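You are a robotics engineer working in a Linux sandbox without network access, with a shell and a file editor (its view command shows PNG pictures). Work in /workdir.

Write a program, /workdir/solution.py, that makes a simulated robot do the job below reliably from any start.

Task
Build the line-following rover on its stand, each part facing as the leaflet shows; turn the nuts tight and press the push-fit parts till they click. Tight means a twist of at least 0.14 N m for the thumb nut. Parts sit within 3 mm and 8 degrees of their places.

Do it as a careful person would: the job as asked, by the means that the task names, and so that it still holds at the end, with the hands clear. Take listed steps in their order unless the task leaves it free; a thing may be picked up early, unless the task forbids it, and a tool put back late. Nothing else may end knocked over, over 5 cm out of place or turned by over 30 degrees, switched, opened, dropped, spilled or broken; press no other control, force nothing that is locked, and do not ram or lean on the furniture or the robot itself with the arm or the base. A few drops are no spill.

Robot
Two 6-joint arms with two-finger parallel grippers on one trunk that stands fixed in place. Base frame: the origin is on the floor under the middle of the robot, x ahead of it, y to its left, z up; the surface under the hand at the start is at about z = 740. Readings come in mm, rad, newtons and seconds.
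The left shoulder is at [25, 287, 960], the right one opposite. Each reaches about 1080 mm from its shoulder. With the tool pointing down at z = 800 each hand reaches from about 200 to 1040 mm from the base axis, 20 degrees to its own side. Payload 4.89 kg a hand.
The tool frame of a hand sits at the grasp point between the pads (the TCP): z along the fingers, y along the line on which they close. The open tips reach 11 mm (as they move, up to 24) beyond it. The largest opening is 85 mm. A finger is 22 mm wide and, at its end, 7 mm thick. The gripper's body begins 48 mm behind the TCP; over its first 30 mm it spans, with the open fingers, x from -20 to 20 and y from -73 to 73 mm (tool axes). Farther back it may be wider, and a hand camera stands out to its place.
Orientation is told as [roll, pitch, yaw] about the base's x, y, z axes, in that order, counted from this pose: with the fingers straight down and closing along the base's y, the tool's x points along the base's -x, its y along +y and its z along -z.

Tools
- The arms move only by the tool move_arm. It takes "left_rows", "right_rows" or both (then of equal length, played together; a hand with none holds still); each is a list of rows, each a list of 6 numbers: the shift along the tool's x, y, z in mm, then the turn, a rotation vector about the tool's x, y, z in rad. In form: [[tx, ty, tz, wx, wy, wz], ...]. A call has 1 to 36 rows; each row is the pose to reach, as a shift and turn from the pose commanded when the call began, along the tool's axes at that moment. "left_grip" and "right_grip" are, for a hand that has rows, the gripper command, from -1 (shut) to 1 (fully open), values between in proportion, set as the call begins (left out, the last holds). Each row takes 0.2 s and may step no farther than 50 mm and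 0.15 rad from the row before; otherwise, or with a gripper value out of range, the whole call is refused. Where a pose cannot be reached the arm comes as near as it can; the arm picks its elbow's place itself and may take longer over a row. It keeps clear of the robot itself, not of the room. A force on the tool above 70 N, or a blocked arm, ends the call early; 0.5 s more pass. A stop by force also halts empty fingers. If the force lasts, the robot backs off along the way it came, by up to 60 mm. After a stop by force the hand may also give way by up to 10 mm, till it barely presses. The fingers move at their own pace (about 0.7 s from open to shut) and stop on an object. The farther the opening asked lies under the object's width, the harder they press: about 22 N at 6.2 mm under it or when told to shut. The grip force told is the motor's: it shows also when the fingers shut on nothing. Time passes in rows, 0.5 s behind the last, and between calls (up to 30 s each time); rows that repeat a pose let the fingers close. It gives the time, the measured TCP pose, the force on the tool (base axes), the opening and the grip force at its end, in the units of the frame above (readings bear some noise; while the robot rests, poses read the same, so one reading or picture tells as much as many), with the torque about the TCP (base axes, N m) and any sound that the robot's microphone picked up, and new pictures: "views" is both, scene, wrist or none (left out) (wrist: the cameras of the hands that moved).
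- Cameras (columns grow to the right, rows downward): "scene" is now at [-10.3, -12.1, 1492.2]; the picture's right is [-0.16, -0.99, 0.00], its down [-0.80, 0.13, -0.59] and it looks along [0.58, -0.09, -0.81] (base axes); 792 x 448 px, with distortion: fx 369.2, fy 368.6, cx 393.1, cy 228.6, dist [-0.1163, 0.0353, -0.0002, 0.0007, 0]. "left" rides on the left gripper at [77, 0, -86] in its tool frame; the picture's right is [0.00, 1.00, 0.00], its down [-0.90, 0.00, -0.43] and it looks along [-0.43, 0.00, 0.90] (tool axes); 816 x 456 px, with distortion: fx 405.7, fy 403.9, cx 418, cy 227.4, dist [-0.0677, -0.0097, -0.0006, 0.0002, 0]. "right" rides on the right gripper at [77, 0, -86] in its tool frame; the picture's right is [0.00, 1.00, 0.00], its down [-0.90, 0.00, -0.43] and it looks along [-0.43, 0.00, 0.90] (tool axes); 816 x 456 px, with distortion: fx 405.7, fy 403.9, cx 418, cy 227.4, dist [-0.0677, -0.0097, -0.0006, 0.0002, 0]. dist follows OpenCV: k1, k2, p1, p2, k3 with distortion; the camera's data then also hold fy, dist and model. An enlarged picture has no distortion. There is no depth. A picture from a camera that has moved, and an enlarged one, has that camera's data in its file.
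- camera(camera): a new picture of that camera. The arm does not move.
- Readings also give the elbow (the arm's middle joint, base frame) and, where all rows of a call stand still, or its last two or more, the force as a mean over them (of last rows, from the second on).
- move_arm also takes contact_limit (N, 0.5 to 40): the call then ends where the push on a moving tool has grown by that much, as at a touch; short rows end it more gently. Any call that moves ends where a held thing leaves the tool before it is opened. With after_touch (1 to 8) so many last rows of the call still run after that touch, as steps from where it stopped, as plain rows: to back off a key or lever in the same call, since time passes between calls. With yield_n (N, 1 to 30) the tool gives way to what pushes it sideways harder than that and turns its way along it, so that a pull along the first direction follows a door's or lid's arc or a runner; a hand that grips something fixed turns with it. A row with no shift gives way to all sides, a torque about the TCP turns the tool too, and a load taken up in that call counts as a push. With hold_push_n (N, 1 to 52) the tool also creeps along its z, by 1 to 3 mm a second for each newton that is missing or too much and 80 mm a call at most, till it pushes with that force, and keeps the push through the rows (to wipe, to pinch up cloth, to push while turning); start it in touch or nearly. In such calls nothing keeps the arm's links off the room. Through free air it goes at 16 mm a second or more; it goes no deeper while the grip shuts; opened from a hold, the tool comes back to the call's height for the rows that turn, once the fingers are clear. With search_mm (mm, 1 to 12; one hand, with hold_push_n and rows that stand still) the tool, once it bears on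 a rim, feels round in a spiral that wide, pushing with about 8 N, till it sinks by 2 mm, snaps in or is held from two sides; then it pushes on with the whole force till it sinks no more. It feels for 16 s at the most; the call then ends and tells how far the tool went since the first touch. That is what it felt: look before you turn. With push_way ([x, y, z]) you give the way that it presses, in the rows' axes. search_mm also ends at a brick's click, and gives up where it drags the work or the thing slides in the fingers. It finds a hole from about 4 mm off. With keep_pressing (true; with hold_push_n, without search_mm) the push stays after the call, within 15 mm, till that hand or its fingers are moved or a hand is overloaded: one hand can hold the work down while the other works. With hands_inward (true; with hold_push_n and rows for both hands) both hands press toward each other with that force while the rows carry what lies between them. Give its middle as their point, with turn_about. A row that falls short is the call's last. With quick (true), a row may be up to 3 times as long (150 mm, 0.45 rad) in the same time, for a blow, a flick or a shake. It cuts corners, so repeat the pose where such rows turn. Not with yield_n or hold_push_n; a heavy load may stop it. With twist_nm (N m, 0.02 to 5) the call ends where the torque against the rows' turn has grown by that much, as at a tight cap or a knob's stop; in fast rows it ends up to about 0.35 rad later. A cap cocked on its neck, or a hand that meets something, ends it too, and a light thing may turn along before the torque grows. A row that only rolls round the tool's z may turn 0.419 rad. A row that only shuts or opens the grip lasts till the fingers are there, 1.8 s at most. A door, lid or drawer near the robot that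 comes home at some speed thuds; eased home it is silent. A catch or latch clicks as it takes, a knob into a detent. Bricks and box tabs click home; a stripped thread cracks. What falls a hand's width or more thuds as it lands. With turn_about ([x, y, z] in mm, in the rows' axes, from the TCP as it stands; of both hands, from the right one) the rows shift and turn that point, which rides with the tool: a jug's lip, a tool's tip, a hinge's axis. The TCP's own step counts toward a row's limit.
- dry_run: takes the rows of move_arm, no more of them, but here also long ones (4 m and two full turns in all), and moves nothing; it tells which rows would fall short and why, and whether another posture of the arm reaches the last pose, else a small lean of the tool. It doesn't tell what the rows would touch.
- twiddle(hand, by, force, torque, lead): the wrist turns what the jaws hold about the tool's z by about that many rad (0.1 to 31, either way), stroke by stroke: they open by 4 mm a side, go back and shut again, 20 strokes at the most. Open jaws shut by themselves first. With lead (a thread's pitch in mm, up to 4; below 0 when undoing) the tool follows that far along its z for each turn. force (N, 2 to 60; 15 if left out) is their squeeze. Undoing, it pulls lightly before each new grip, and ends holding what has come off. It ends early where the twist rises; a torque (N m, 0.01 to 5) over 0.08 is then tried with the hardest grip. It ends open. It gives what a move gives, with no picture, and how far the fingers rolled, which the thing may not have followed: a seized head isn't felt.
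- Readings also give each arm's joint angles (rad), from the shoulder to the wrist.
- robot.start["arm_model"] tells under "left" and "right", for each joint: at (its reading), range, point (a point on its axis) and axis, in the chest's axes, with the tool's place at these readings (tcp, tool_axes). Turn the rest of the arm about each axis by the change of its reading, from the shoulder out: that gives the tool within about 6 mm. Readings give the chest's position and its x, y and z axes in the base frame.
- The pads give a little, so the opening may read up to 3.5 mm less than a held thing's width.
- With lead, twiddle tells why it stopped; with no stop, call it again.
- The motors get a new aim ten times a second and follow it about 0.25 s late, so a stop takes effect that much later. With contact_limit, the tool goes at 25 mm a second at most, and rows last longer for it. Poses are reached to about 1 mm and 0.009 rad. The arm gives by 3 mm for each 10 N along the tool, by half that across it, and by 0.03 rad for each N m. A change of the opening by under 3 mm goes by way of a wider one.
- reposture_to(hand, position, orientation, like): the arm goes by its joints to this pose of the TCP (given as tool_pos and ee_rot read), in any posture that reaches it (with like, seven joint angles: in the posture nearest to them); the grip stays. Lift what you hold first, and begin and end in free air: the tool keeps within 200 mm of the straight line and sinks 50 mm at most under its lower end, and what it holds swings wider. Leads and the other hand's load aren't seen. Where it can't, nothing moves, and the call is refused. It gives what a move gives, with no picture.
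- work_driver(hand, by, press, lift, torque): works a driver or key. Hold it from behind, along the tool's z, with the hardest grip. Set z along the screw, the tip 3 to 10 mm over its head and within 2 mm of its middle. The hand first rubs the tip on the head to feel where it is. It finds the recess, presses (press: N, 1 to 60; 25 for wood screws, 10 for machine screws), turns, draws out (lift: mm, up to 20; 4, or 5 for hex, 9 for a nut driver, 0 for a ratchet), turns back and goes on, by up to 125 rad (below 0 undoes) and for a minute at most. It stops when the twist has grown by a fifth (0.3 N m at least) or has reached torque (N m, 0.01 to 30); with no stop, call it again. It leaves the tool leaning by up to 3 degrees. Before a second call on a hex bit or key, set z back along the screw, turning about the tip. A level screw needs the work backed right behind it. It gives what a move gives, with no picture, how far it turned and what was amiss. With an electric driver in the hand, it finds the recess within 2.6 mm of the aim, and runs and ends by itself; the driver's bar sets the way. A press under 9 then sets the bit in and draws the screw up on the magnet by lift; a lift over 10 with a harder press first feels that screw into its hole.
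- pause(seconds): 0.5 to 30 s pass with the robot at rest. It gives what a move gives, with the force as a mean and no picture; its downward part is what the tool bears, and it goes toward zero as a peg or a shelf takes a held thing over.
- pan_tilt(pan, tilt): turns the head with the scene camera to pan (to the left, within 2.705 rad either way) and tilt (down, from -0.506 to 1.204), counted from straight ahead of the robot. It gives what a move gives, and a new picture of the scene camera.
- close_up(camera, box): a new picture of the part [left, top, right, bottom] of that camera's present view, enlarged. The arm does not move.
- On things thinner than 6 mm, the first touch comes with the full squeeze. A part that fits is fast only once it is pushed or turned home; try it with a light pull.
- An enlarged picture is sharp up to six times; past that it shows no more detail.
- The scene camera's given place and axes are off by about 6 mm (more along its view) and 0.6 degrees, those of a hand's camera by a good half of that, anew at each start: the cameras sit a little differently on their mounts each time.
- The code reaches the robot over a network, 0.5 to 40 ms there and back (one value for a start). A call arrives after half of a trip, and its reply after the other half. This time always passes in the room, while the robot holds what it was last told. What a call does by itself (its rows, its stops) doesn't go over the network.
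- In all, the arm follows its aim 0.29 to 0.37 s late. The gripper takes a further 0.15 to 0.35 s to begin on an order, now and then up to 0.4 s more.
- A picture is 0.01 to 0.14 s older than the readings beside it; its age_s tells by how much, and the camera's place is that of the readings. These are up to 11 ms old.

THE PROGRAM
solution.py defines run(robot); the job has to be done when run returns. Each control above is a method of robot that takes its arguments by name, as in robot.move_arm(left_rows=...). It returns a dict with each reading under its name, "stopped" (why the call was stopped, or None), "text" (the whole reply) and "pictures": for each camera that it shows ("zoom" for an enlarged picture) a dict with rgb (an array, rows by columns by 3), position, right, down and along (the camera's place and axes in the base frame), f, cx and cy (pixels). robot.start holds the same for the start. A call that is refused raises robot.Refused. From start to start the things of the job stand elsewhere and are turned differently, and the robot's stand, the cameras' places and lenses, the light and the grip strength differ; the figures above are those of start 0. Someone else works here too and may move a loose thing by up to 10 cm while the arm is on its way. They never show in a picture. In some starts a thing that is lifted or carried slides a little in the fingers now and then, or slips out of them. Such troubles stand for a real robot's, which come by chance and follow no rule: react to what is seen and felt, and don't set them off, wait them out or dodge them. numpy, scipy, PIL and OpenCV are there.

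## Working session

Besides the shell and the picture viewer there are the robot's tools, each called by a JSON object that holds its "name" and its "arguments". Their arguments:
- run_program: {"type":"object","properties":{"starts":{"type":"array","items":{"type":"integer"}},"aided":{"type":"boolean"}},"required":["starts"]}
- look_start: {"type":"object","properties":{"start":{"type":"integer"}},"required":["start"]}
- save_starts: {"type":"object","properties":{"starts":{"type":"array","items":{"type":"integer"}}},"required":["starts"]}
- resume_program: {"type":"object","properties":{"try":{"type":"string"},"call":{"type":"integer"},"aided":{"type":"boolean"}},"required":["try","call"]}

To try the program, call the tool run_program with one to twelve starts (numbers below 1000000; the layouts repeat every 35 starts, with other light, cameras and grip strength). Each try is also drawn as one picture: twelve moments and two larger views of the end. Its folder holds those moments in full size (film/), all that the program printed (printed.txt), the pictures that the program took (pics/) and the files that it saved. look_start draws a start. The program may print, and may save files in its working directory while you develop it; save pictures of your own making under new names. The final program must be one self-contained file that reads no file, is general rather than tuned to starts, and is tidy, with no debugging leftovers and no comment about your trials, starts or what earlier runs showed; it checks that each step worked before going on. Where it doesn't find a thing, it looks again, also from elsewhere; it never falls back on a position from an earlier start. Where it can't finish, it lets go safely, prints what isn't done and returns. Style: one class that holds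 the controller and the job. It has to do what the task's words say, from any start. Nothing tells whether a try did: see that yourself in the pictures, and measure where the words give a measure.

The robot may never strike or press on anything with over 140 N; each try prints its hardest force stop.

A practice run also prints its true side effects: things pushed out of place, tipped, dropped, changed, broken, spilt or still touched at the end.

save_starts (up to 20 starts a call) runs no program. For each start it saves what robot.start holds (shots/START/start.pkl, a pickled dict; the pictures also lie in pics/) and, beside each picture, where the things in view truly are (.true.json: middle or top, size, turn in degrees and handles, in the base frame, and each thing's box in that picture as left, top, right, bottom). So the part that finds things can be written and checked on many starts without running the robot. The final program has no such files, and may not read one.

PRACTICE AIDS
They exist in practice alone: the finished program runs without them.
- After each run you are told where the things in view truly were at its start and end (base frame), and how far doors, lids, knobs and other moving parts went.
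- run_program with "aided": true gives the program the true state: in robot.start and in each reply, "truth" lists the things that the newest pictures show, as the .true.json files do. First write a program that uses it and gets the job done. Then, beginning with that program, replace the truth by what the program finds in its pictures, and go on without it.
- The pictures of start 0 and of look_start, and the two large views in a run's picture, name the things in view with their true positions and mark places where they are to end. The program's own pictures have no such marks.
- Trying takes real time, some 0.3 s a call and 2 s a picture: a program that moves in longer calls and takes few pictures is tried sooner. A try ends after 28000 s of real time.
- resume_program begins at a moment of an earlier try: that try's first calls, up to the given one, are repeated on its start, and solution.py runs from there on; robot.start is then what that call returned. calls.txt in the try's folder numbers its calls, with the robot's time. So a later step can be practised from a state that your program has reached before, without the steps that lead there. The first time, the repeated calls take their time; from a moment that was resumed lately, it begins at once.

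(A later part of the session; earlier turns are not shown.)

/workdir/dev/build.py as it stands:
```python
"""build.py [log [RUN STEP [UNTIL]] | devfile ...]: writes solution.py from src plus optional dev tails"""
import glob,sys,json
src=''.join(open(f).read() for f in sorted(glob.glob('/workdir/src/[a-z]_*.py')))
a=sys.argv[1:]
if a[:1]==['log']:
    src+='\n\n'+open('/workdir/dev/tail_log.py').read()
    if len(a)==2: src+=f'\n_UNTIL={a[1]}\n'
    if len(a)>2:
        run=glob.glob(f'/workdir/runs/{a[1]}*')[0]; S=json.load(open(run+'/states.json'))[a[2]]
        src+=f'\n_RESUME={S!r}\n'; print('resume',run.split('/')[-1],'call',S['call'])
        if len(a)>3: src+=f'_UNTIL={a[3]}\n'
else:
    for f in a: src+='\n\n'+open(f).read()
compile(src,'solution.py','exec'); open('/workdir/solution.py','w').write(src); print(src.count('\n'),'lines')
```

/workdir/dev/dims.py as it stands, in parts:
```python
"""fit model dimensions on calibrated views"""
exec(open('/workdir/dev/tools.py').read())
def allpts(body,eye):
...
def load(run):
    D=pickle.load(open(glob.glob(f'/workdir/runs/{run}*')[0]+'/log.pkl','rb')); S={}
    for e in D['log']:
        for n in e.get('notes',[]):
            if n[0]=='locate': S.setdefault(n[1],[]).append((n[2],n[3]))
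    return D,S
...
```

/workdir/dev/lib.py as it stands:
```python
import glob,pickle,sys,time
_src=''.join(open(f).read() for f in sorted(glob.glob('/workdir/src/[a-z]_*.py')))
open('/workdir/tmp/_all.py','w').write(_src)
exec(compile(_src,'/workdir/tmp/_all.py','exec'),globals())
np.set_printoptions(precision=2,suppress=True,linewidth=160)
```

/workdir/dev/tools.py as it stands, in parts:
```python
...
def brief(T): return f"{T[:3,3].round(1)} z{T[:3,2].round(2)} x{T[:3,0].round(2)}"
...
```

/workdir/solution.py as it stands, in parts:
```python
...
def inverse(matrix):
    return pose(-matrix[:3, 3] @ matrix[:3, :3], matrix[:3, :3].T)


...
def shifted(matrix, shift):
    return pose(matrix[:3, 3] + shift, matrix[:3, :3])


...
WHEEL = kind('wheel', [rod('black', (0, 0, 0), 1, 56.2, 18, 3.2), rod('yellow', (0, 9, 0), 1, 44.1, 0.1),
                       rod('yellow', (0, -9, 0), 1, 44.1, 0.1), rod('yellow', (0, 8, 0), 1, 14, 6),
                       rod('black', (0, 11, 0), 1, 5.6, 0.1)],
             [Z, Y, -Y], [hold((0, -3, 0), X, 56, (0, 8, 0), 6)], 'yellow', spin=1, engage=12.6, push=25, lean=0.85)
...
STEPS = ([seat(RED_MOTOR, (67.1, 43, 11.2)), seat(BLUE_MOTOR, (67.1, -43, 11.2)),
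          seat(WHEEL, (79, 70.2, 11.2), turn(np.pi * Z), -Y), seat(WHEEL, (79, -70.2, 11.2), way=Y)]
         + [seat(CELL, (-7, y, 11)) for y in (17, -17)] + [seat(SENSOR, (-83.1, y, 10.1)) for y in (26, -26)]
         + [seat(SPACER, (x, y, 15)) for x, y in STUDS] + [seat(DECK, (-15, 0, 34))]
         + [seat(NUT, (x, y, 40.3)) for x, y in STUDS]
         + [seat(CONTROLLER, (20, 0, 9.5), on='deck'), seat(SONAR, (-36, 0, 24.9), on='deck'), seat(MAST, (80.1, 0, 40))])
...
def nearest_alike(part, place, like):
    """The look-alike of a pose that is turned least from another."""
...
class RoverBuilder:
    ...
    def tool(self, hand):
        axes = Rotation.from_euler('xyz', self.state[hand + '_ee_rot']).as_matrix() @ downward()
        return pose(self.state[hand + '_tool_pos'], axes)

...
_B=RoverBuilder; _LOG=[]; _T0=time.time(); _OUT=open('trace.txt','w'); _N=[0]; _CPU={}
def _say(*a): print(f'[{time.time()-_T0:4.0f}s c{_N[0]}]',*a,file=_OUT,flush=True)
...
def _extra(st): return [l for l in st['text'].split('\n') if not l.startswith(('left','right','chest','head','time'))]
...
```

```bash
cd /workdir; cut -c1-210 runs/014_start0/trace.txt | head -80
```

```text
[   0s c71] == 0 red motor
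[  10s c76]  locate red motor True [399.6 141.  750.3] z[-1.   -0.04  0.  ] x[ 0.04 -1.   -0.  ] moved [1.13 0.09] views [0, 1] share 0.73
[  12s c76]  plan NONE
[  13s c76]  RELAY right w 55.6 open 68.6 cost 1.3 take z [ 0.71  0.03 -0.71] goal [ 503.1 -226.7  776.3] z[ 0.    0.71 -0.71] x[0.   0.71 0.71] spare 132
[  34s c85]  take w 55.1 [ 0.21  0.    0.04 -0.1   0.16  0.1 ] view 2
[  50s c89]    . {'contact_limit': 3} d  F [0.8, 0.2, 0.8] w 55.1 ["stopped in row 8 (right hand): touch lies on the row's line, as far al"]
[  53s c91]  put down [ 502.29 -212.05  759.34]
[  66s c96]  locate red motor True [ 501.9 -212.1  758.6] z[-0.   -0.01  1.  ] x[-1. -0. -0.] moved [0.83 0.01] views [3, 4] share 0.65
[  66s c96]  plan left w 21.6 open 34.6 cost 0.0 take z [ 0.    0.01 -1.  ] goal [644.6  32.9 805.3] z[ 0.  0. -1.] x[-1. -0. -0.] spare 149
[  85s c103]  take w 20.5 [ 0.3   0.   -0.24 -0.37 -0.    0.22] view 5
[  96s c107]  aim held [ 0.89 -0.11  0.17 -0.06  2.74 -0.14] base [-0.15  0.    0.34  0.05 -0.01 -0.02] view 6
[ 102s c112]    . {'contact_limit': 3.5} d [-0.04 -0.63  0.71] F [0.0, 0.6, -1.3] w 20.5 ['heard: snap', "stopped in row 5 (left hand): touch lies on the row's line, as far alo"]
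[ 102s c112]  insert d [-0.04 -0.63  0.71] w 20.5
[ 106s c116]  seated view 7 [-0.47 -0.58  1.97 -0.53  0.65 -0.19] clicked True
[ 106s c116] == 1 blue motor
[ 123s c122]  locate blue motor True [ 494.9 -305.2  759.3] z[ 0.01 -0.    1.  ] x[ 0.03 -1.   -0.01] moved [1.89 0.11] views [8, 9] share 0.64
[ 124s c122]  plan right w 21.6 open 34.6 cost 1.1 take z [-0.01  0.   -1.  ] goal [644.5 -53.1 812.6] z[ 0.  0. -1.] x[-1. -0. -0.] spare 142
[ 138s c131]  take w 20.8 [ 0.67  0.   -0.23  0.13  0.37  0.46] view 10
[ 147s c134]  aim held [ 0.47 -0.18 -1.   -0.23  0.02 -0.03] base [ 0.1  -0.59 -0.17 -0.1   0.05 -0.05] view 11
[ 155s c139]    . {'contact_limit': 3.5} d [-0.95 -0.28  0.62] F [-0.1, 0.4, -1.8] w 20.8 ['heard: snap', "stopped in row 6 (right hand): touch lies on the row's line, as far al"]
[ 155s c139]  insert d [-0.95 -0.28  0.62] w 20.8
[ 160s c143]  NOT SEATED view 12 [-1.17 -0.25  2.11  0.7   0.47  0.01] clicked True
[ 160s c143]  FINISH FAILED view 12
[ 172s c148]  locate blue motor True [651.9 -53.8 783.5] z[ 0. -0.  1.] x[ 1. -0. -0.] moved [2.19 0.01] views [13, 14] share 0.65
[ 172s c148]  seated view 14 [-0.23 -0.06  0.14  0.24  0.04 -0.09] clicked True
[ 172s c148] == 2 wheel
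[ 212s c160]  locate wheel True [590.1 146.  775.5] z[0.27 0.01 0.96] x[-0.96 -0.    0.27] moved [1.78 3.1 ] views [15, 16, 17, 18] share 0.55
[ 213s c160]  plan left w 56 open 69 cost 0.0 take z [ 0.   -0.01 -1.  ] goal [664.1  62.5 796.8] z[-0. -0. -1.] x[-0. -1.  0.] spare 285
[ 225s c166]  take w 54.8 [-0.02  0.    0.48 -0.11  0.26  0.13] view 19
[ 231s c169]  aim held [-0.4  -0.12 -0.1  -0.    0.23  0.03] base [ 0.4   0.12  0.35  0.   -0.1  -0.16] view 20
[ 237s c174]    . {'contact_limit': 3.5} d [ 0.22  0.87 -0.5 ] F [-0.2, -1.1, -0.8] w 54.8 ['heard: snap, pop', "stopped in row 10 (left hand): touch lies on the row's line, as far al"]
[ 237s c174]  insert d [ 0.22  0.87 -0.5 ] w 54.8
[ 241s c178]  seated view 21 [ 0.2   0.74 -0.4  -0.28  0.    0.35] clicked True
[ 241s c178] == 3 wheel
[ 254s c185]  locate wheel True [ 590.1 -165.7  775.1] z[ 0.27 -0.01  0.96] x[-0.96 -0.    0.27] moved [1.71 0.04] views [22, 23] share 0.63
[ 255s c185]  plan right w 56 open 69 cost 0.0 take z [-0.    0.01 -1.  ] goal [664.1 -84.  797.4] z[ 0. -0. -1.] x[ 0.  1. -0.] spare 278
[ 264s c192]  take w 54.9 [-0.28  0.   -0.11 -0.11  0.04  0.1 ] view 24
[ 275s c196]  aim held [ 0.26 -0.14  0.07 -0.    0.58  0.04] base [-0.6  -0.29 -0.02  0.07  0.02 -0.24] view 25
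[ 280s c201]    . {'contact_limit': 3.5} d [ 0.29 -7.49 -0.86] F [0.1, 0.4, -0.5] w 54.9 ["stopped in row 6 (right hand): touch lies on the row's line, as far al"]
[ 283s c202]    . {'hold_push_n': 12.5} d [-0.01 -4.69 -0.16] F [0.1, -11.4, 3.1] w 54.9 ['heard: pop']
[ 286s c203]    . {'hold_push_n': 25} d [0.19 8.21 0.04] F [-1.2, -16.2, 2.8] w 54.9 []
[ 288s c204]    . {'hold_push_n': 31} d [ 0.89 19.91  1.94] F [-2.0, -17.4, 8.0] w 55.6 []
[ 288s c204]  insert d [ 0.89 19.91  1.94] w 55.6
[ 293s c208]  FINISH FAILED view 26
[ 310s c215]  locate wheel False [658.2 -69.2 768.1] z[-0.68  0.33  0.65] x[-0.2   0.78 -0.6 ] moved [21.43  2.15] views [27, 28, 29] share -0.1
[ 329s c221]  HUNT wheel [658.24 -69.2  768.07] ['[ 665.  -125.8  757. ] z[ 0.13 -0.94  0.31] x[ 0.99  0.11 -0.06]']
[ 347s c226]  locate wheel True [ 665.  -126.   757.4] z[ 0.11 -0.94  0.32] x[ 0.99  0.1  -0.05] moved [0.45 0.01] views [33, 34] share 0.51
[ 361s c226]  plan NONE
[ 373s c226]  RELAY right w 56 open 69 cost 0.8 take z [-0.16  0.42 -0.89] goal [ 478.8 -202.9  791.9] z[ 0.   -0.71 -0.71] x[-0.   -0.71  0.71] spare 198
[ 402s c231]  take w 56.3 [ 0.03  0.    0.23 -0.19  0.14  0.06] view 35
[ 414s c234]    . {'contact_limit': 3} d  F [0.3, 1.0, -0.2] w 56.3 ["stopped in row 10 (right hand): touch lies on the row's line, as far a"]
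[ 417s c236]  put down [ 479.09 -213.25  776.24]
[ 431s c241]  locate wheel True [ 480.6 -213.1  775.9] z[ 0.15 -0.    0.99] x[ 0.99 -0.   -0.15] moved [1.53 0.  ] views [36, 37] share 0.68
[ 432s c241]  plan right w 56 open 69 cost 0.0 take z [ 0.  0. -1.] goal [663.2 -84.7 797.3] z[ 0.  0. -1.] x[0.01 1.   0.  ] spare 155
[ 443s c246]  take w 55.5 [ 0.19  0.    0.19 -0.11  0.23 -0.01] view 38
[ 450s c249]  aim held [-0.39 -0.17  0.2   0.    0.03  0.08] base [ 4.25  3.07  0.14 -0.09 -0.07 -1.72] view 39
[ 464s c255]    . {'hold_push_n': 12.5} d [ 1.29  7.63 -0.13] F [-1.5, -12.8, 1.8] w 56.1 []
[ 468s c256]    . {'hold_push_n': 25} d [ 2.19 21.73  3.57] F [0.3, -10.2, 7.0] w 55.1 []
[ 473s c257]    . {'hold_push_n': 31} d [ 3.49 34.63  7.67] F [-2.5, -23.9, 14.5] w 54.7 []
[ 473s c257]  insert d [ 3.49 34.63  7.67] w 54.7
[ 481s c261]  FINISH FAILED view 40
[ 491s c266]  locate wheel True [662.7 -85.9 766.8] z[-0.19  0.64  0.74] x[-0.98 -0.14 -0.13] moved [15.31  2.48] views [41, 42] share 0.73
[ 505s c266]  plan NONE
[ 514s c266]  RELAY right w 56 open 69 cost 0.0 take z [-0.    0.07 -1.  ] goal [ 477.  -203.6  788.3] z[ 0.   -0.71 -0.71] x[ 0.   -0.71  0.71] spare 245
[ 541s c273]  take w 55.7 [-0.34  0.    0.33  0.   -0.19 -0.21] view 43
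[ 556s c277]    . {'contact_limit': 3} d  F [0.3, -0.1, 0.3] w 55.7 ["stopped in row 9 (right hand): touch lies on the row's line, as far al"]
[ 558s c279]  put down [ 477.05 -209.51  775.9 ]
[ 572s c284]  locate wheel True [ 477.  -209.1  776.2] z[-0.02 -0.    1.  ] x[ 1.   -0.01  0.02] moved [0.48 0.01] views [44, 45] share 0.7
[ 573s c284]  plan right w 56 open 69 cost 0.0 take z [ 0.  0. -1.] goal [665.2 -83.9 797.6] z[ 0. -0. -1.] x[ 0.04  1.   -0.  ] spare 153
[ 584s c290]  take w 55.4 [ 0.16  0.   -0.29  0.17  0.05  0.07] view 46
[ 591s c293]  aim held [-0.44 -0.18  0.4  -0.    0.08 -0.05] base [ 0.76  0.56  0.27 -0.13 -0.12  0.16] view 47
[ 601s c299]    . {'hold_push_n': 12.5} d [ 1.34  6.46 -0.15] F [0.4, -10.2, 1.6] w 56.0 []
[ 605s c300]    . {'hold_push_n': 25} d [ 1.54 21.36  2.35] F [-1.1, -11.4, 8.0] w 55.5 []
[ 609s c301]    . {'hold_push_n': 31} d [ 3.94 36.06  6.35] F [0.7, -19.1, 15.6] w 54.6 []
[ 609s c301]  insert d [ 3.94 36.06  6.35] w 54.6
[ 615s c305]  FINISH FAILED view 48
[ 636s c312]  locate wheel False [672.6 -96.7 773.8] z[ 0.33 -0.49  0.8 ] x[-0.94 -0.22  0.26] moved [20.65  2.45] views [49, 50, 51] share -0.04
[ 650s c319]  HUNT wheel [672.64 -96.69 773.79] ['[ 673.9 -115.5  748.5] z[ 0.14 -0.99  0.01] x[ 0.99  0.14 -0.01]']
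[ 662s c324]  locate wheel True [ 674.2 -115.4  748.7] z[-0.34 -0.94 -0.  ] x[ 0.94 -0.34 -0.  ] moved [0.34 0.02] views [55, 56] share 0.55
[ 683s c324]  plan NONE
```

View /workdir/runs/014_start0/film.png

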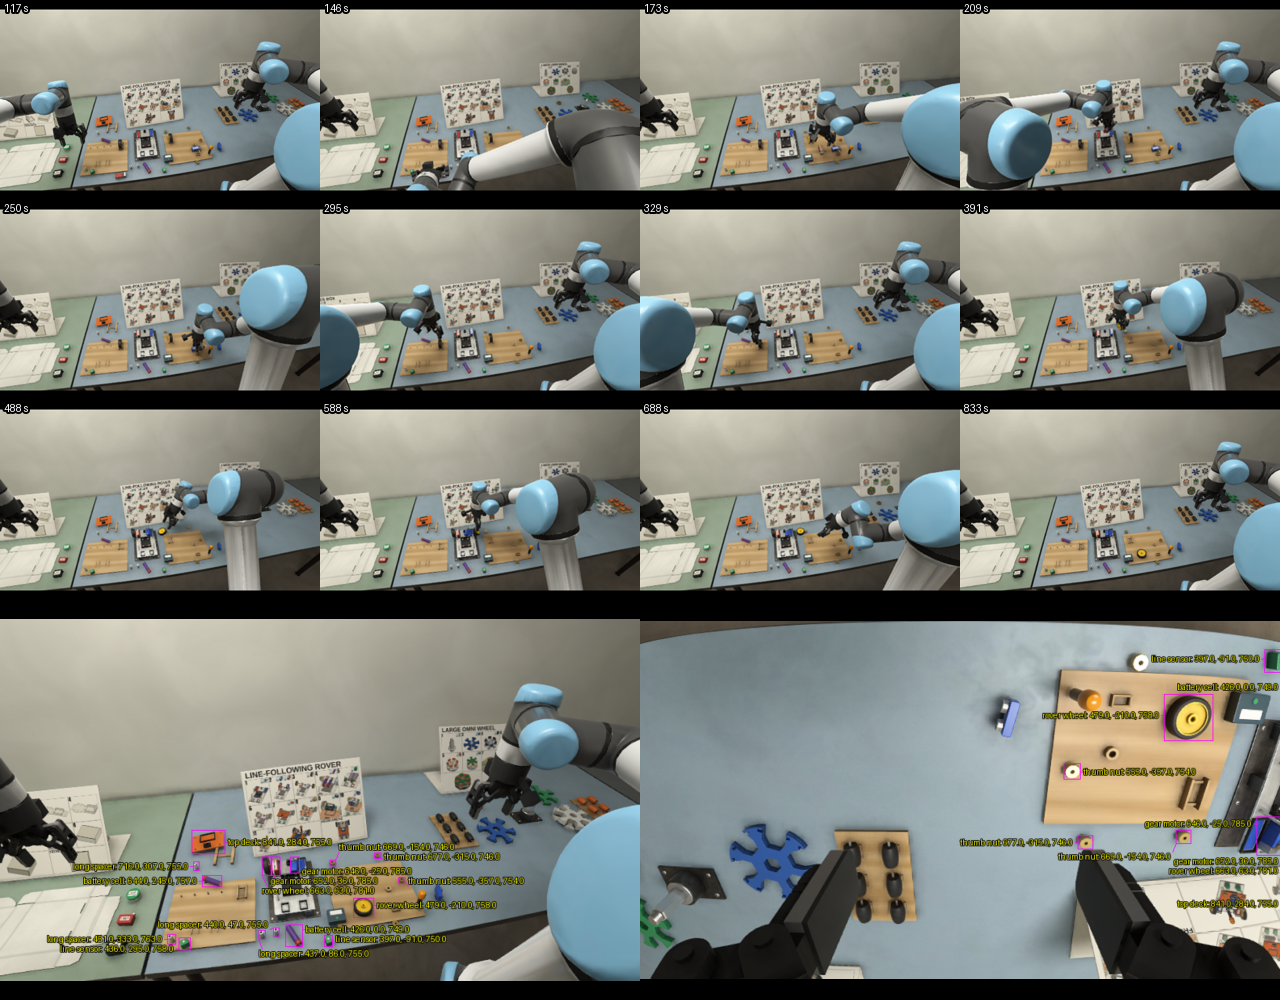

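```bash
cd /workdir; sed -n '165,178p' runs/014_start0/calls.txt; head -2 runs/014_start0/calls.txt; python - <<'EOF'
exec(open('/workdir/dev/tools.py').read())
D=pickle.load(open('runs/014_start0/log.pkl','rb'))
n=D['log'][20]['notes'][0]; goal=n[3]@nearest_alike(WHEEL,STEPS[2].pose,inverse(n[3])@D['log'][20]['tool']@n[2])@inverse(n[2]); print(brief(goal),brief(D['log'][20]['tool']),D['log'][20]['call'])
open('tmp/goal.txt','w').write(repr(goal.tolist()))
EOF
python dev/build.py log 014 2; cat >> solution.py <<EOF

def _exp(self):
    h='left'; goal=np.array($(cat tmp/goal.txt)); R=self.robot
    self.state=R.pause(seconds=0.5); print(list(self.state))
    self.cmd=self.tool(h)
    def step(d,rows=3,tag='',**o):
        loc=np.array(d,float)@self.cmd[:3,:3]; r=[*loc.tolist(),0,0,0]
        self.state=R.move_arm(left_rows=[r]*rows,**o); self.cmd=shifted(self.cmd,d)
        _say(tag,'cmd',(self.cmd-goal)[:3,3],'err',(self.tool(h)-self.cmd)[:3,3],'F',self.state['left_wrist_force'],'T',self.state['left_ft_torque'],[l[:60] for l in _extra(self.state)])
    for i in range(3): step((0,0,0),tag='zero')
    for i in range(4): step((0.3*(-1)**i,0,0),tag='0.3')
    for i in range(4): step((0,0,2*(-1)**i),tag='2')
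    for i in range(4): step((0,0,10*(-1)**i),tag='10')
    for i in range(3): step((goal-self.tool(h))[:3,3]+(0,14,0),tag='home')
    for i in range(5): step((0,-2,0))
    for i in range(18):
        step((0,-0.5,0))
        if 'snap' in self.state['text']: break
    step((0,0,0),rows=5)
    for i in range(14):
        step((0,0.7,0),tag='pull')
        if 'pop' in self.state['text']: break
    for i in range(16):
        step((0,-0.8,0),tag='again')
_B.build=_exp
EOF
```

```text
165 333.0 s move_arm
166 335.0 s move_arm
167 336.9 s move_arm
168 339.2 s move_arm
169 339.2 s close_up
170 340.6 s move_arm
171 341.6 s move_arm
172 342.6 s move_arm
173 343.7 s move_arm
174 346.3 s move_arm
175 347.6 s move_arm
176 349.0 s move_arm
177 350.4 s move_arm
178 350.4 s close_up
1 3.1 s move_arm
2 5.5 s move_arm
[664.5  61.8 797.7] z[ 0.    0.01 -1.  ] x[-0.   -1.   -0.01] [664.5  82.7 798.4] z[ 0.    0.01 -1.  ] x[ 0.   -1.   -0.01] 169
resume 014_start0 call 148
1696 lines
```

{"name": "resume_program", "arguments": {"try": "014_start0", "call": 169}}

```text
start 0: the program ran to its end; ended at 428 s after 73 calls; force stops 0; side effects: rover wheel left is still touched; picture: runs/015_start0/film.png
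truly, at the start (base frame, mm): long spacer middle [440.0, 47.0, 755.0], turned -31.0 degrees; long spacer middle [716.0, 307.0, 755.0], turned 11.0 degrees; long spacer middle [451.0, 333.0, 763.0], turned 57.0 degrees; long spacer middle [437.0, 86.0, 755.0], turned 141.0 degrees; top deck middle [841.0, 284.0, 755.0], turned -81.0 degrees; gear motor middle [400.0, 141.0, 750.0], turned -52.0 degrees; rover wheel middle [590.0, 145.0, 776.0], turned -174.0 degrees; line sensor middle [436.0, 295.0, 758.0], turned -158.0 degrees; gear motor middle [495.0, -305.0, 759.0], turned -179.0 degrees; rover wheel middle [590.0, -165.0, 776.0], turned -175.0 degrees; line sensor middle [397.0, -91.0, 750.0], turned -79.0 degrees; battery cell middle [644.0, 245.0, 757.0], turned 152.0 degrees; battery cell middle [426.0, 0.0, 749.0], turned -65.0 degrees; thumb nut middle [669.0, -150.0, 746.0], turned -95.0 degrees; thumb nut middle [555.0, -357.0, 754.0], turned 36.0 degrees; thumb nut middle [677.0, -315.0, 746.0], turned -126.0 degrees
truly, at the end (base frame, mm): long spacer middle [440.0, 47.0, 755.0], turned -31.0 degrees; long spacer middle [716.0, 307.0, 755.0], turned 11.0 degrees; long spacer middle [451.0, 333.0, 763.0], turned 57.0 degrees; long spacer middle [437.0, 86.0, 755.0], turned 141.0 degrees; top deck middle [841.0, 284.0, 755.0], turned -81.0 degrees; gear motor middle [652.0, 24.0, 787.0], turned -91.0 degrees; rover wheel middle [665.0, 55.0, 781.0], turned 106.0 degrees; line sensor middle [436.0, 295.0, 758.0], turned -158.0 degrees; gear motor middle [652.0, -55.0, 784.0], turned -91.0 degrees; rover wheel middle [590.0, -165.0, 776.0], turned -177.0 degrees; line sensor middle [397.0, -91.0, 750.0], turned -79.0 degrees; battery cell middle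 [644.0, 245.0, 757.0], turned 152.0 degrees; battery cell middle [426.0, 0.0, 749.0], turned -65.0 degrees; thumb nut middle [669.0, -150.0, 746.0], turned -95.0 degrees; thumb nut middle [555.0, -357.0, 754.0], turned 36.0 degrees; thumb nut middle [677.0, -315.0, 746.0], turned -126.0 degrees
['stopped', 'text', 'time', 'left_tool_pos', 'left_ee_rot', 'left_wrist_force', 'left_mean force', 'left_ft_torque', 'left_width', 'left_gripper_force', 'left_joint angles', 'left_elbow', 'right_tool_pos', 'right_ee_rot', 'right_wrist_force', 'right_mean force', 'right_ft_torque', 'right_width', 'right_gripper_force', 'right_joint angles', 'right_elbow', 'chest position', 'chest axes', 'head pan, tilt', 'pictures']
real 261 s; []
```

```bash
cd /workdir; cut -c12-200 runs/015_start0/trace.txt
```

```text
] zero cmd [ 0.4  21.77  2.8 ] err [ 0.  -0.1  0. ] F [1.2, 0.5, -0.2] T [-0.02, 0.01, 0.02] []
] zero cmd [ 0.4  21.77  2.8 ] err [ 0.  -0.1  0. ] F [-1.4, -0.1, -0.6] T [-0.02, 0.04, 0.01] []
] zero cmd [ 0.4  21.77  2.8 ] err [0. 0. 0.] F [0.3, -0.4, -0.1] T [-0.02, 0.0, 0.0] []
] 0.3 cmd [ 0.7  21.77  2.8 ] err [-0.3  0.   0. ] F [0.4, -0.5, -0.2] T [0.02, 0.01, 0.01] []
] 0.3 cmd [ 0.4  21.77  2.8 ] err [ 0.  -0.1  0. ] F [0.5, -0.3, -1.1] T [0.01, 0.02, 0.01] []
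] 0.3 cmd [ 0.7  21.77  2.8 ] err [-0.3  0.   0. ] F [0.4, 0.4, 0.1] T [0.01, -0.04, 0.03] []
] 0.3 cmd [ 0.4  21.77  2.8 ] err [0. 0. 0.] F [0.2, -1.2, -0.8] T [-0.01, 0.01, 0.0] []
] 2 cmd [ 0.4  21.77  4.8 ] err [ 0.   0.1 -0.1] F [0.1, -0.7, -0.5] T [0.01, 0.04, 0.03] []
] 2 cmd [ 0.4  21.77  2.8 ] err [ 0.   0.1 -0.1] F [1.0, -0.1, 0.2] T [0.01, 0.01, 0.0] []
] 2 cmd [ 0.4  21.77  4.8 ] err [ 0.1 -0.1 -0.1] F [0.0, -1.1, 0.0] T [-0.01, 0.0, 0.0] []
] 2 cmd [ 0.4  21.77  2.8 ] err [-0.1  0.1 -0.4] F [-0.1, 0.2, -0.1] T [-0.03, 0.0, 0.0] []
] 10 cmd [ 0.4  21.77 12.8 ] err [-0.1 -0.2 -0.6] F [1.0, 0.4, 0.5] T [0.04, 0.0, 0.0] []
] 10 cmd [ 0.4  21.77  2.8 ] err [ 0.1  0.  -0.3] F [-0.3, -0.2, 0.0] T [0.0, 0.02, 0.02] []
] 10 cmd [ 0.4  21.77 12.8 ] err [ 0.5 -0.3 -0.7] F [0.0, -0.1, -0.1] T [-0.01, 0.01, 0.03] []
] 10 cmd [ 0.4  21.77  2.8 ] err [-0.4  0.1 -0.1] F [-0.8, -0.1, 0.7] T [-0.02, 0.0, 0.0] []
] home cmd [ 0.4 13.9  0.1] err [-0.2   0.27 -0.8 ] F [-0.6, -0.9, 0.2] T [-0.02, 0.01, -0.01] []
] home cmd [ 0.2  13.73  0.8 ] err [-0.11 -0.45 -0.6 ] F [0.4, 0.9, -0.7] T [0.01, 0.02, 0.0] []
] home cmd [ 0.11 14.45  0.6 ] err [-0.11 -0.38 -0.7 ] F [0.2, -0.3, 0.3] T [-0.02, 0.0, 0.04] []
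]  cmd [ 0.11 12.45  0.6 ] err [-0.21  0.12 -0.7 ] F [-0.6, 2.6, 1.1] T [0.0, 0.01, 0.02] []
]  cmd [ 0.11 10.45  0.6 ] err [ 0.29  0.72 -0.  ] F [1.1, 4.8, -0.1] T [0.06, -0.03, 0.04] []
]  cmd [0.11 8.45 0.6 ] err [0.69 2.42 0.8 ] F [-0.4, 8.4, 2.1] T [0.11, 0.04, 0.02] []
]  cmd [0.11 6.45 0.6 ] err [0.89 4.12 0.9 ] F [-1.3, 12.3, 2.6] T [0.13, 0.02, -0.01] []
]  cmd [0.11 4.45 0.6 ] err [1.09 5.22 1.7 ] F [-0.5, 15.4, 3.2] T [0.14, -0.02, -0.01] []
]  cmd [0.11 3.95 0.6 ] err [1.39 5.42 1.3 ] F [-1.0, 16.6, 3.7] T [0.12, 0.0, -0.02] []
]  cmd [0.11 3.45 0.6 ] err [1.29 4.92 1.6 ] F [0.5, 15.5, 5.1] T [0.11, -0.04, 0.06] []
]  cmd [0.11 2.95 0.6 ] err [ 0.49 -0.48 -0.7 ] F [0.1, 0.5, -1.6] T [-0.03, -0.01, 0.01] []
]  cmd [0.11 2.45 0.6 ] err [-0.01 -0.88 -0.6 ] F [0.3, -0.6, -0.6] T [-0.04, -0.01, 0.03] []
]  cmd [0.11 1.95 0.6 ] err [ 0.09 -0.38 -0.6 ] F [0.1, 0.1, 0.1] T [0.0, 0.01, -0.03] []
]  cmd [0.11 1.45 0.6 ] err [ 0.09  0.12 -0.6 ] F [-0.6, 0.3, -0.2] T [-0.01, -0.01, -0.05] []
]  cmd [0.11 0.95 0.6 ] err [-0.01 -0.38 -0.7 ] F [-0.2, 0.0, 0.8] T [-0.02, -0.04, -0.02] []
]  cmd [0.11 0.45 0.6 ] err [-0.01  0.12 -0.7 ] F [-0.2, 0.6, -0.7] T [-0.01, 0.01, 0.0] []
]  cmd [ 0.11 -0.05  0.6 ] err [-0.31 -0.38 -0.7 ] F [-0.1, -0.1, -0.1] T [0.01, 0.02, 0.04] []
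]  cmd [ 0.11 -0.55  0.6 ] err [ 0.09  0.02 -0.  ] F [-0.5, -1.1, -0.2] T [0.01, 0.04, -0.01] []
]  cmd [ 0.11 -1.05  0.6 ] err [-0.01 -0.18 -0.2 ] F [0.2, 0.4, -0.5] T [-0.01, 0.0, -0.02] []
]  cmd [ 0.11 -1.55  0.6 ] err [-0.01  0.32 -0.2 ] F [0.0, 0.2, -0.7] T [-0.01, 0.0, -0.03] []
]  cmd [ 0.11 -2.05  0.6 ] err [-0.21  0.12 -0.  ] F [-0.4, 1.7, 0.3] T [0.0, -0.01, 0.01] []
]  cmd [ 0.11 -2.55  0.6 ] err [ 0.19  0.52 -0.1 ] F [-0.5, 3.7, 0.0] T [0.07, 0.06, 0.0] []
]  cmd [ 0.11 -3.05  0.6 ] err [ 0.19  1.02 -0.2 ] F [-1.3, 3.6, 0.2] T [0.07, 0.02, 0.0] []
]  cmd [ 0.11 -3.55  0.6 ] err [ 0.19  1.52 -0.2 ] F [0.6, 7.0, 0.4] T [0.13, -0.01, 0.01] []
]  cmd [ 0.11 -4.05  0.6 ] err [ 0.09  2.02 -0.3 ] F [0.2, 6.5, 0.2] T [0.12, -0.02, 0.02] []
]  cmd [ 0.11 -4.55  0.6 ] err [ 0.09  2.42 -0.3 ] F [1.0, 8.9, 0.4] T [0.17, -0.01, -0.02] []
]  cmd [ 0.11 -4.55  0.6 ] err [-0.01  2.42 -0.4 ] F [0.0, 9.1, 0.4] T [0.19, 0.0, -0.04] []
] pull cmd [ 0.11 -3.85  0.6 ] err [ 0.19  1.72 -0.5 ] F [-0.8, 7.4, 0.8] T [0.14, 0.04, -0.09] []
] pull cmd [ 0.11 -3.15  0.6 ] err [ 0.09  1.12 -0.4 ] F [0.1, 4.0, -0.5] T [0.1, -0.04, 0.0] []
] pull cmd [ 0.11 -2.45  0.6 ] err [-0.01  0.42 -0.3 ] F [-0.6, 3.8, -2.5] T [0.07, 0.02, -0.02] []
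] pull cmd [ 0.11 -1.75  0.6 ] err [-0.01 -0.18 -0.4 ] F [-0.2, 0.9, -0.1] T [0.03, -0.04, -0.02] []
] pull cmd [ 0.11 -1.05  0.6 ] err [-0.01 -0.88 -0.4 ] F [-0.3, 0.5, 0.2] T [0.01, 0.02, 0.01] []
] pull cmd [ 0.11 -0.35  0.6 ] err [ 0.19 -0.58 -0.7 ] F [1.0, 0.9, -0.4] T [0.04, 0.0, 0.04] []
] pull cmd [0.11 0.35 0.6 ] err [ 0.09 -0.28 -0.7 ] F [0.1, -0.5, -0.5] T [-0.01, -0.01, -0.02] []
] pull cmd [0.11 1.05 0.6 ] err [ 0.09 -0.98 -0.7 ] F [0.4, 0.1, 0.2] T [0.0, -0.03, -0.01] []
] pull cmd [0.11 1.75 0.6 ] err [ 0.49 -0.68  0.2 ] F [0.0, -0.2, -0.3] T [-0.01, -0.02, -0.01] []
] pull cmd [0.11 2.45 0.6 ] err [ 0.79 -0.48  0.2 ] F [0.5, 0.9, -0.6] T [0.01, 0.02, -0.01] []
] pull cmd [0.11 3.15 0.6 ] err [ 0.79 -1.18  0.2 ] F [-0.2, -0.5, -1.5] T [0.0, -0.01, 0.0] []
] pull cmd [0.11 3.85 0.6 ] err [ 0.69 -0.68  0.3 ] F [-0.1, -0.5, -0.5] T [0.03, 0.0, 0.0] []
] pull cmd [0.11 4.55 0.6 ] err [ 0.79 -0.48  0.1 ] F [0.3, 0.5, -0.6] T [0.02, 0.01, 0.0] []
] pull cmd [0.11 5.25 0.6 ] err [-0.01  0.12 -0.1 ] F [0.9, 0.6, -0.6] T [-0.02, 0.01, -0.03] []
] again cmd [0.11 4.45 0.6 ] err [-0.21  0.02 -0.1 ] F [0.8, -0.1, -0.1] T [0.01, 0.01, 0.08] []
] again cmd [0.11 3.65 0.6 ] err [ 0.89 -0.38 -0.2 ] F [0.0, -0.1, 0.0] T [0.0, -0.01, -0.02] []
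] again cmd [0.11 2.85 0.6 ] err [ 0.59 -0.48 -0.6 ] F [0.3, -0.8, -0.3] T [0.02, 0.01, 0.03] []
] again cmd [0.11 2.05 0.6 ] err [ 0.59  0.32 -0.6 ] F [0.7, 0.2, 0.7] T [-0.05, -0.04, 0.02] []
] again cmd [0.11 1.25 0.6 ] err [ 0.49 -0.08 -0.5 ] F [-0.4, 0.0, -1.0] T [0.0, 0.01, 0.02] []
] again cmd [0.11 0.45 0.6 ] err [ 0.29 -0.18 -0.7 ] F [-0.3, 0.5, 0.3] T [-0.01, -0.01, 0.01] []
] again cmd [ 0.11 -0.35  0.6 ] err [ 0.19 -0.08 -0.7 ] F [0.8, -0.8, -0.7] T [0.0, -0.01, 0.03] []
] again cmd [ 0.11 -1.15  0.6 ] err [ 0.09 -0.38 -0.8 ] F [-0.3, -0.4, -0.9] T [0.02, 0.0, 0.01] []
] again cmd [ 0.11 -1.95  0.6 ] err [-0.01  0.02 -0.1 ] F [0.4, 1.4, -1.7] T [0.05, 0.0, 0.0] []
] again cmd [ 0.11 -2.75  0.6 ] err [-0.01  0.82 -0.1 ] F [-0.1, 2.6, 0.5] T [0.06, -0.03, -0.02] []
] again cmd [ 0.11 -3.55  0.6 ] err [-0.01  1.52 -0.1 ] F [0.3, 7.3, 0.2] T [0.13, 0.0, -0.04] []
] again cmd [ 0.11 -4.35  0.6 ] err [ 0.19  2.12 -0.1 ] F [-1.6, 9.1, 0.3] T [0.18, 0.04, -0.03] []
] again cmd [ 0.11 -5.15  0.6 ] err [ 0.29  2.92 -0.2 ] F [-1.5, 8.9, 0.0] T [0.22, 0.05, -0.02] []
] again cmd [ 0.11 -5.95  0.6 ] err [ 0.49  3.62 -0.2 ] F [-1.9, 10.6, 1.1] T [0.23, 0.04, -0.07] []
] again cmd [ 0.11 -6.75  0.6 ] err [ 0.39  4.42 -0.3 ] F [0.1, 13.8, 0.5] T [0.31, -0.02, -0.04] []
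] again cmd [ 0.11 -7.55  0.6 ] err [ 0.39  5.12 -0.3 ] F [0.0, 15.6, 0.6] T [0.31, 0.02, -0.04] []
] cpu {}
```

```bash
cd /workdir && wc -l src/*.py && ls runs && cat src/a_geom.py
```

```text
   66 src/a_geom.py
  149 src/b_shape.py
  163 src/c_parts.py
  144 src/d_arm.py
  365 src/e_vision.py
  704 src/f_job.py
 1591 total
002_start1
003_start1
004_start1
005_start1
006_start0
006_start2
006_start3
006_start4
006_start5
006_start6
006_start7
006_start8
007_start1
008_start1
009_start0
010_start0
011_start0
012_start0
013_start0
014_start0
015_start0
"""Builds the line-following rover on its stand, step by step as the leaflet shows.

Lengths are in mm and angles in rad; a pose is a 4x4 matrix. The parts are found by
fitting their shapes to pictures, and seated by feel.
"""
import itertools
from types import SimpleNamespace as Record

import cv2
import numpy as np
from scipy.spatial.transform import Rotation

X, Y, Z = np.eye(3)


# ---------------------------------------------------------------- poses

def unit(v):
    v = np.asarray(v, float)
    return v / np.maximum(np.linalg.norm(v, axis=-1, keepdims=True), 1e-12)


def turn(vector):
    return Rotation.from_rotvec(vector).as_matrix()


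def turn_vector(matrix):
    return Rotation.from_matrix(matrix).as_rotvec()


def pose(place=(0, 0, 0), axes=np.eye(3)):
    matrix = np.eye(4)
    matrix[:3, :3], matrix[:3, 3] = axes, place
    return matrix


def inverse(matrix):
    return pose(-matrix[:3, 3] @ matrix[:3, :3], matrix[:3, :3].T)


def apply(matrix, points):
    return np.asarray(points, float) @ matrix[:3, :3].T + matrix[:3, 3]


def shifted(matrix, shift):
    return pose(matrix[:3, 3] + shift, matrix[:3, :3])


def between(a, b):
    """The smallest turn that takes direction a to direction b."""
    a, b = unit(a), unit(b)
    axis = np.cross(a, b)
    if np.linalg.norm(axis) < 1e-6 and a @ b < 0:
        return turn(np.pi * unit(np.cross(a, X if abs(a[0]) < 0.9 else Y)))
    return turn(unit(axis) * np.arctan2(np.linalg.norm(axis), a @ b))


def gap(a, b):
    """Distance and angle between two poses."""
    return np.linalg.norm(a[:3, 3] - b[:3, 3]), np.linalg.norm(turn_vector(a[:3, :3].T @ b[:3, :3]))


def downward(yaw=0.0, lean=0.0):
    """Tool axes with the fingers down; a positive lean turns the hand camera toward the vertical."""
    return turn(Z * yaw) @ turn(Y * lean) @ np.diag([-1.0, 1.0, -1.0])
```

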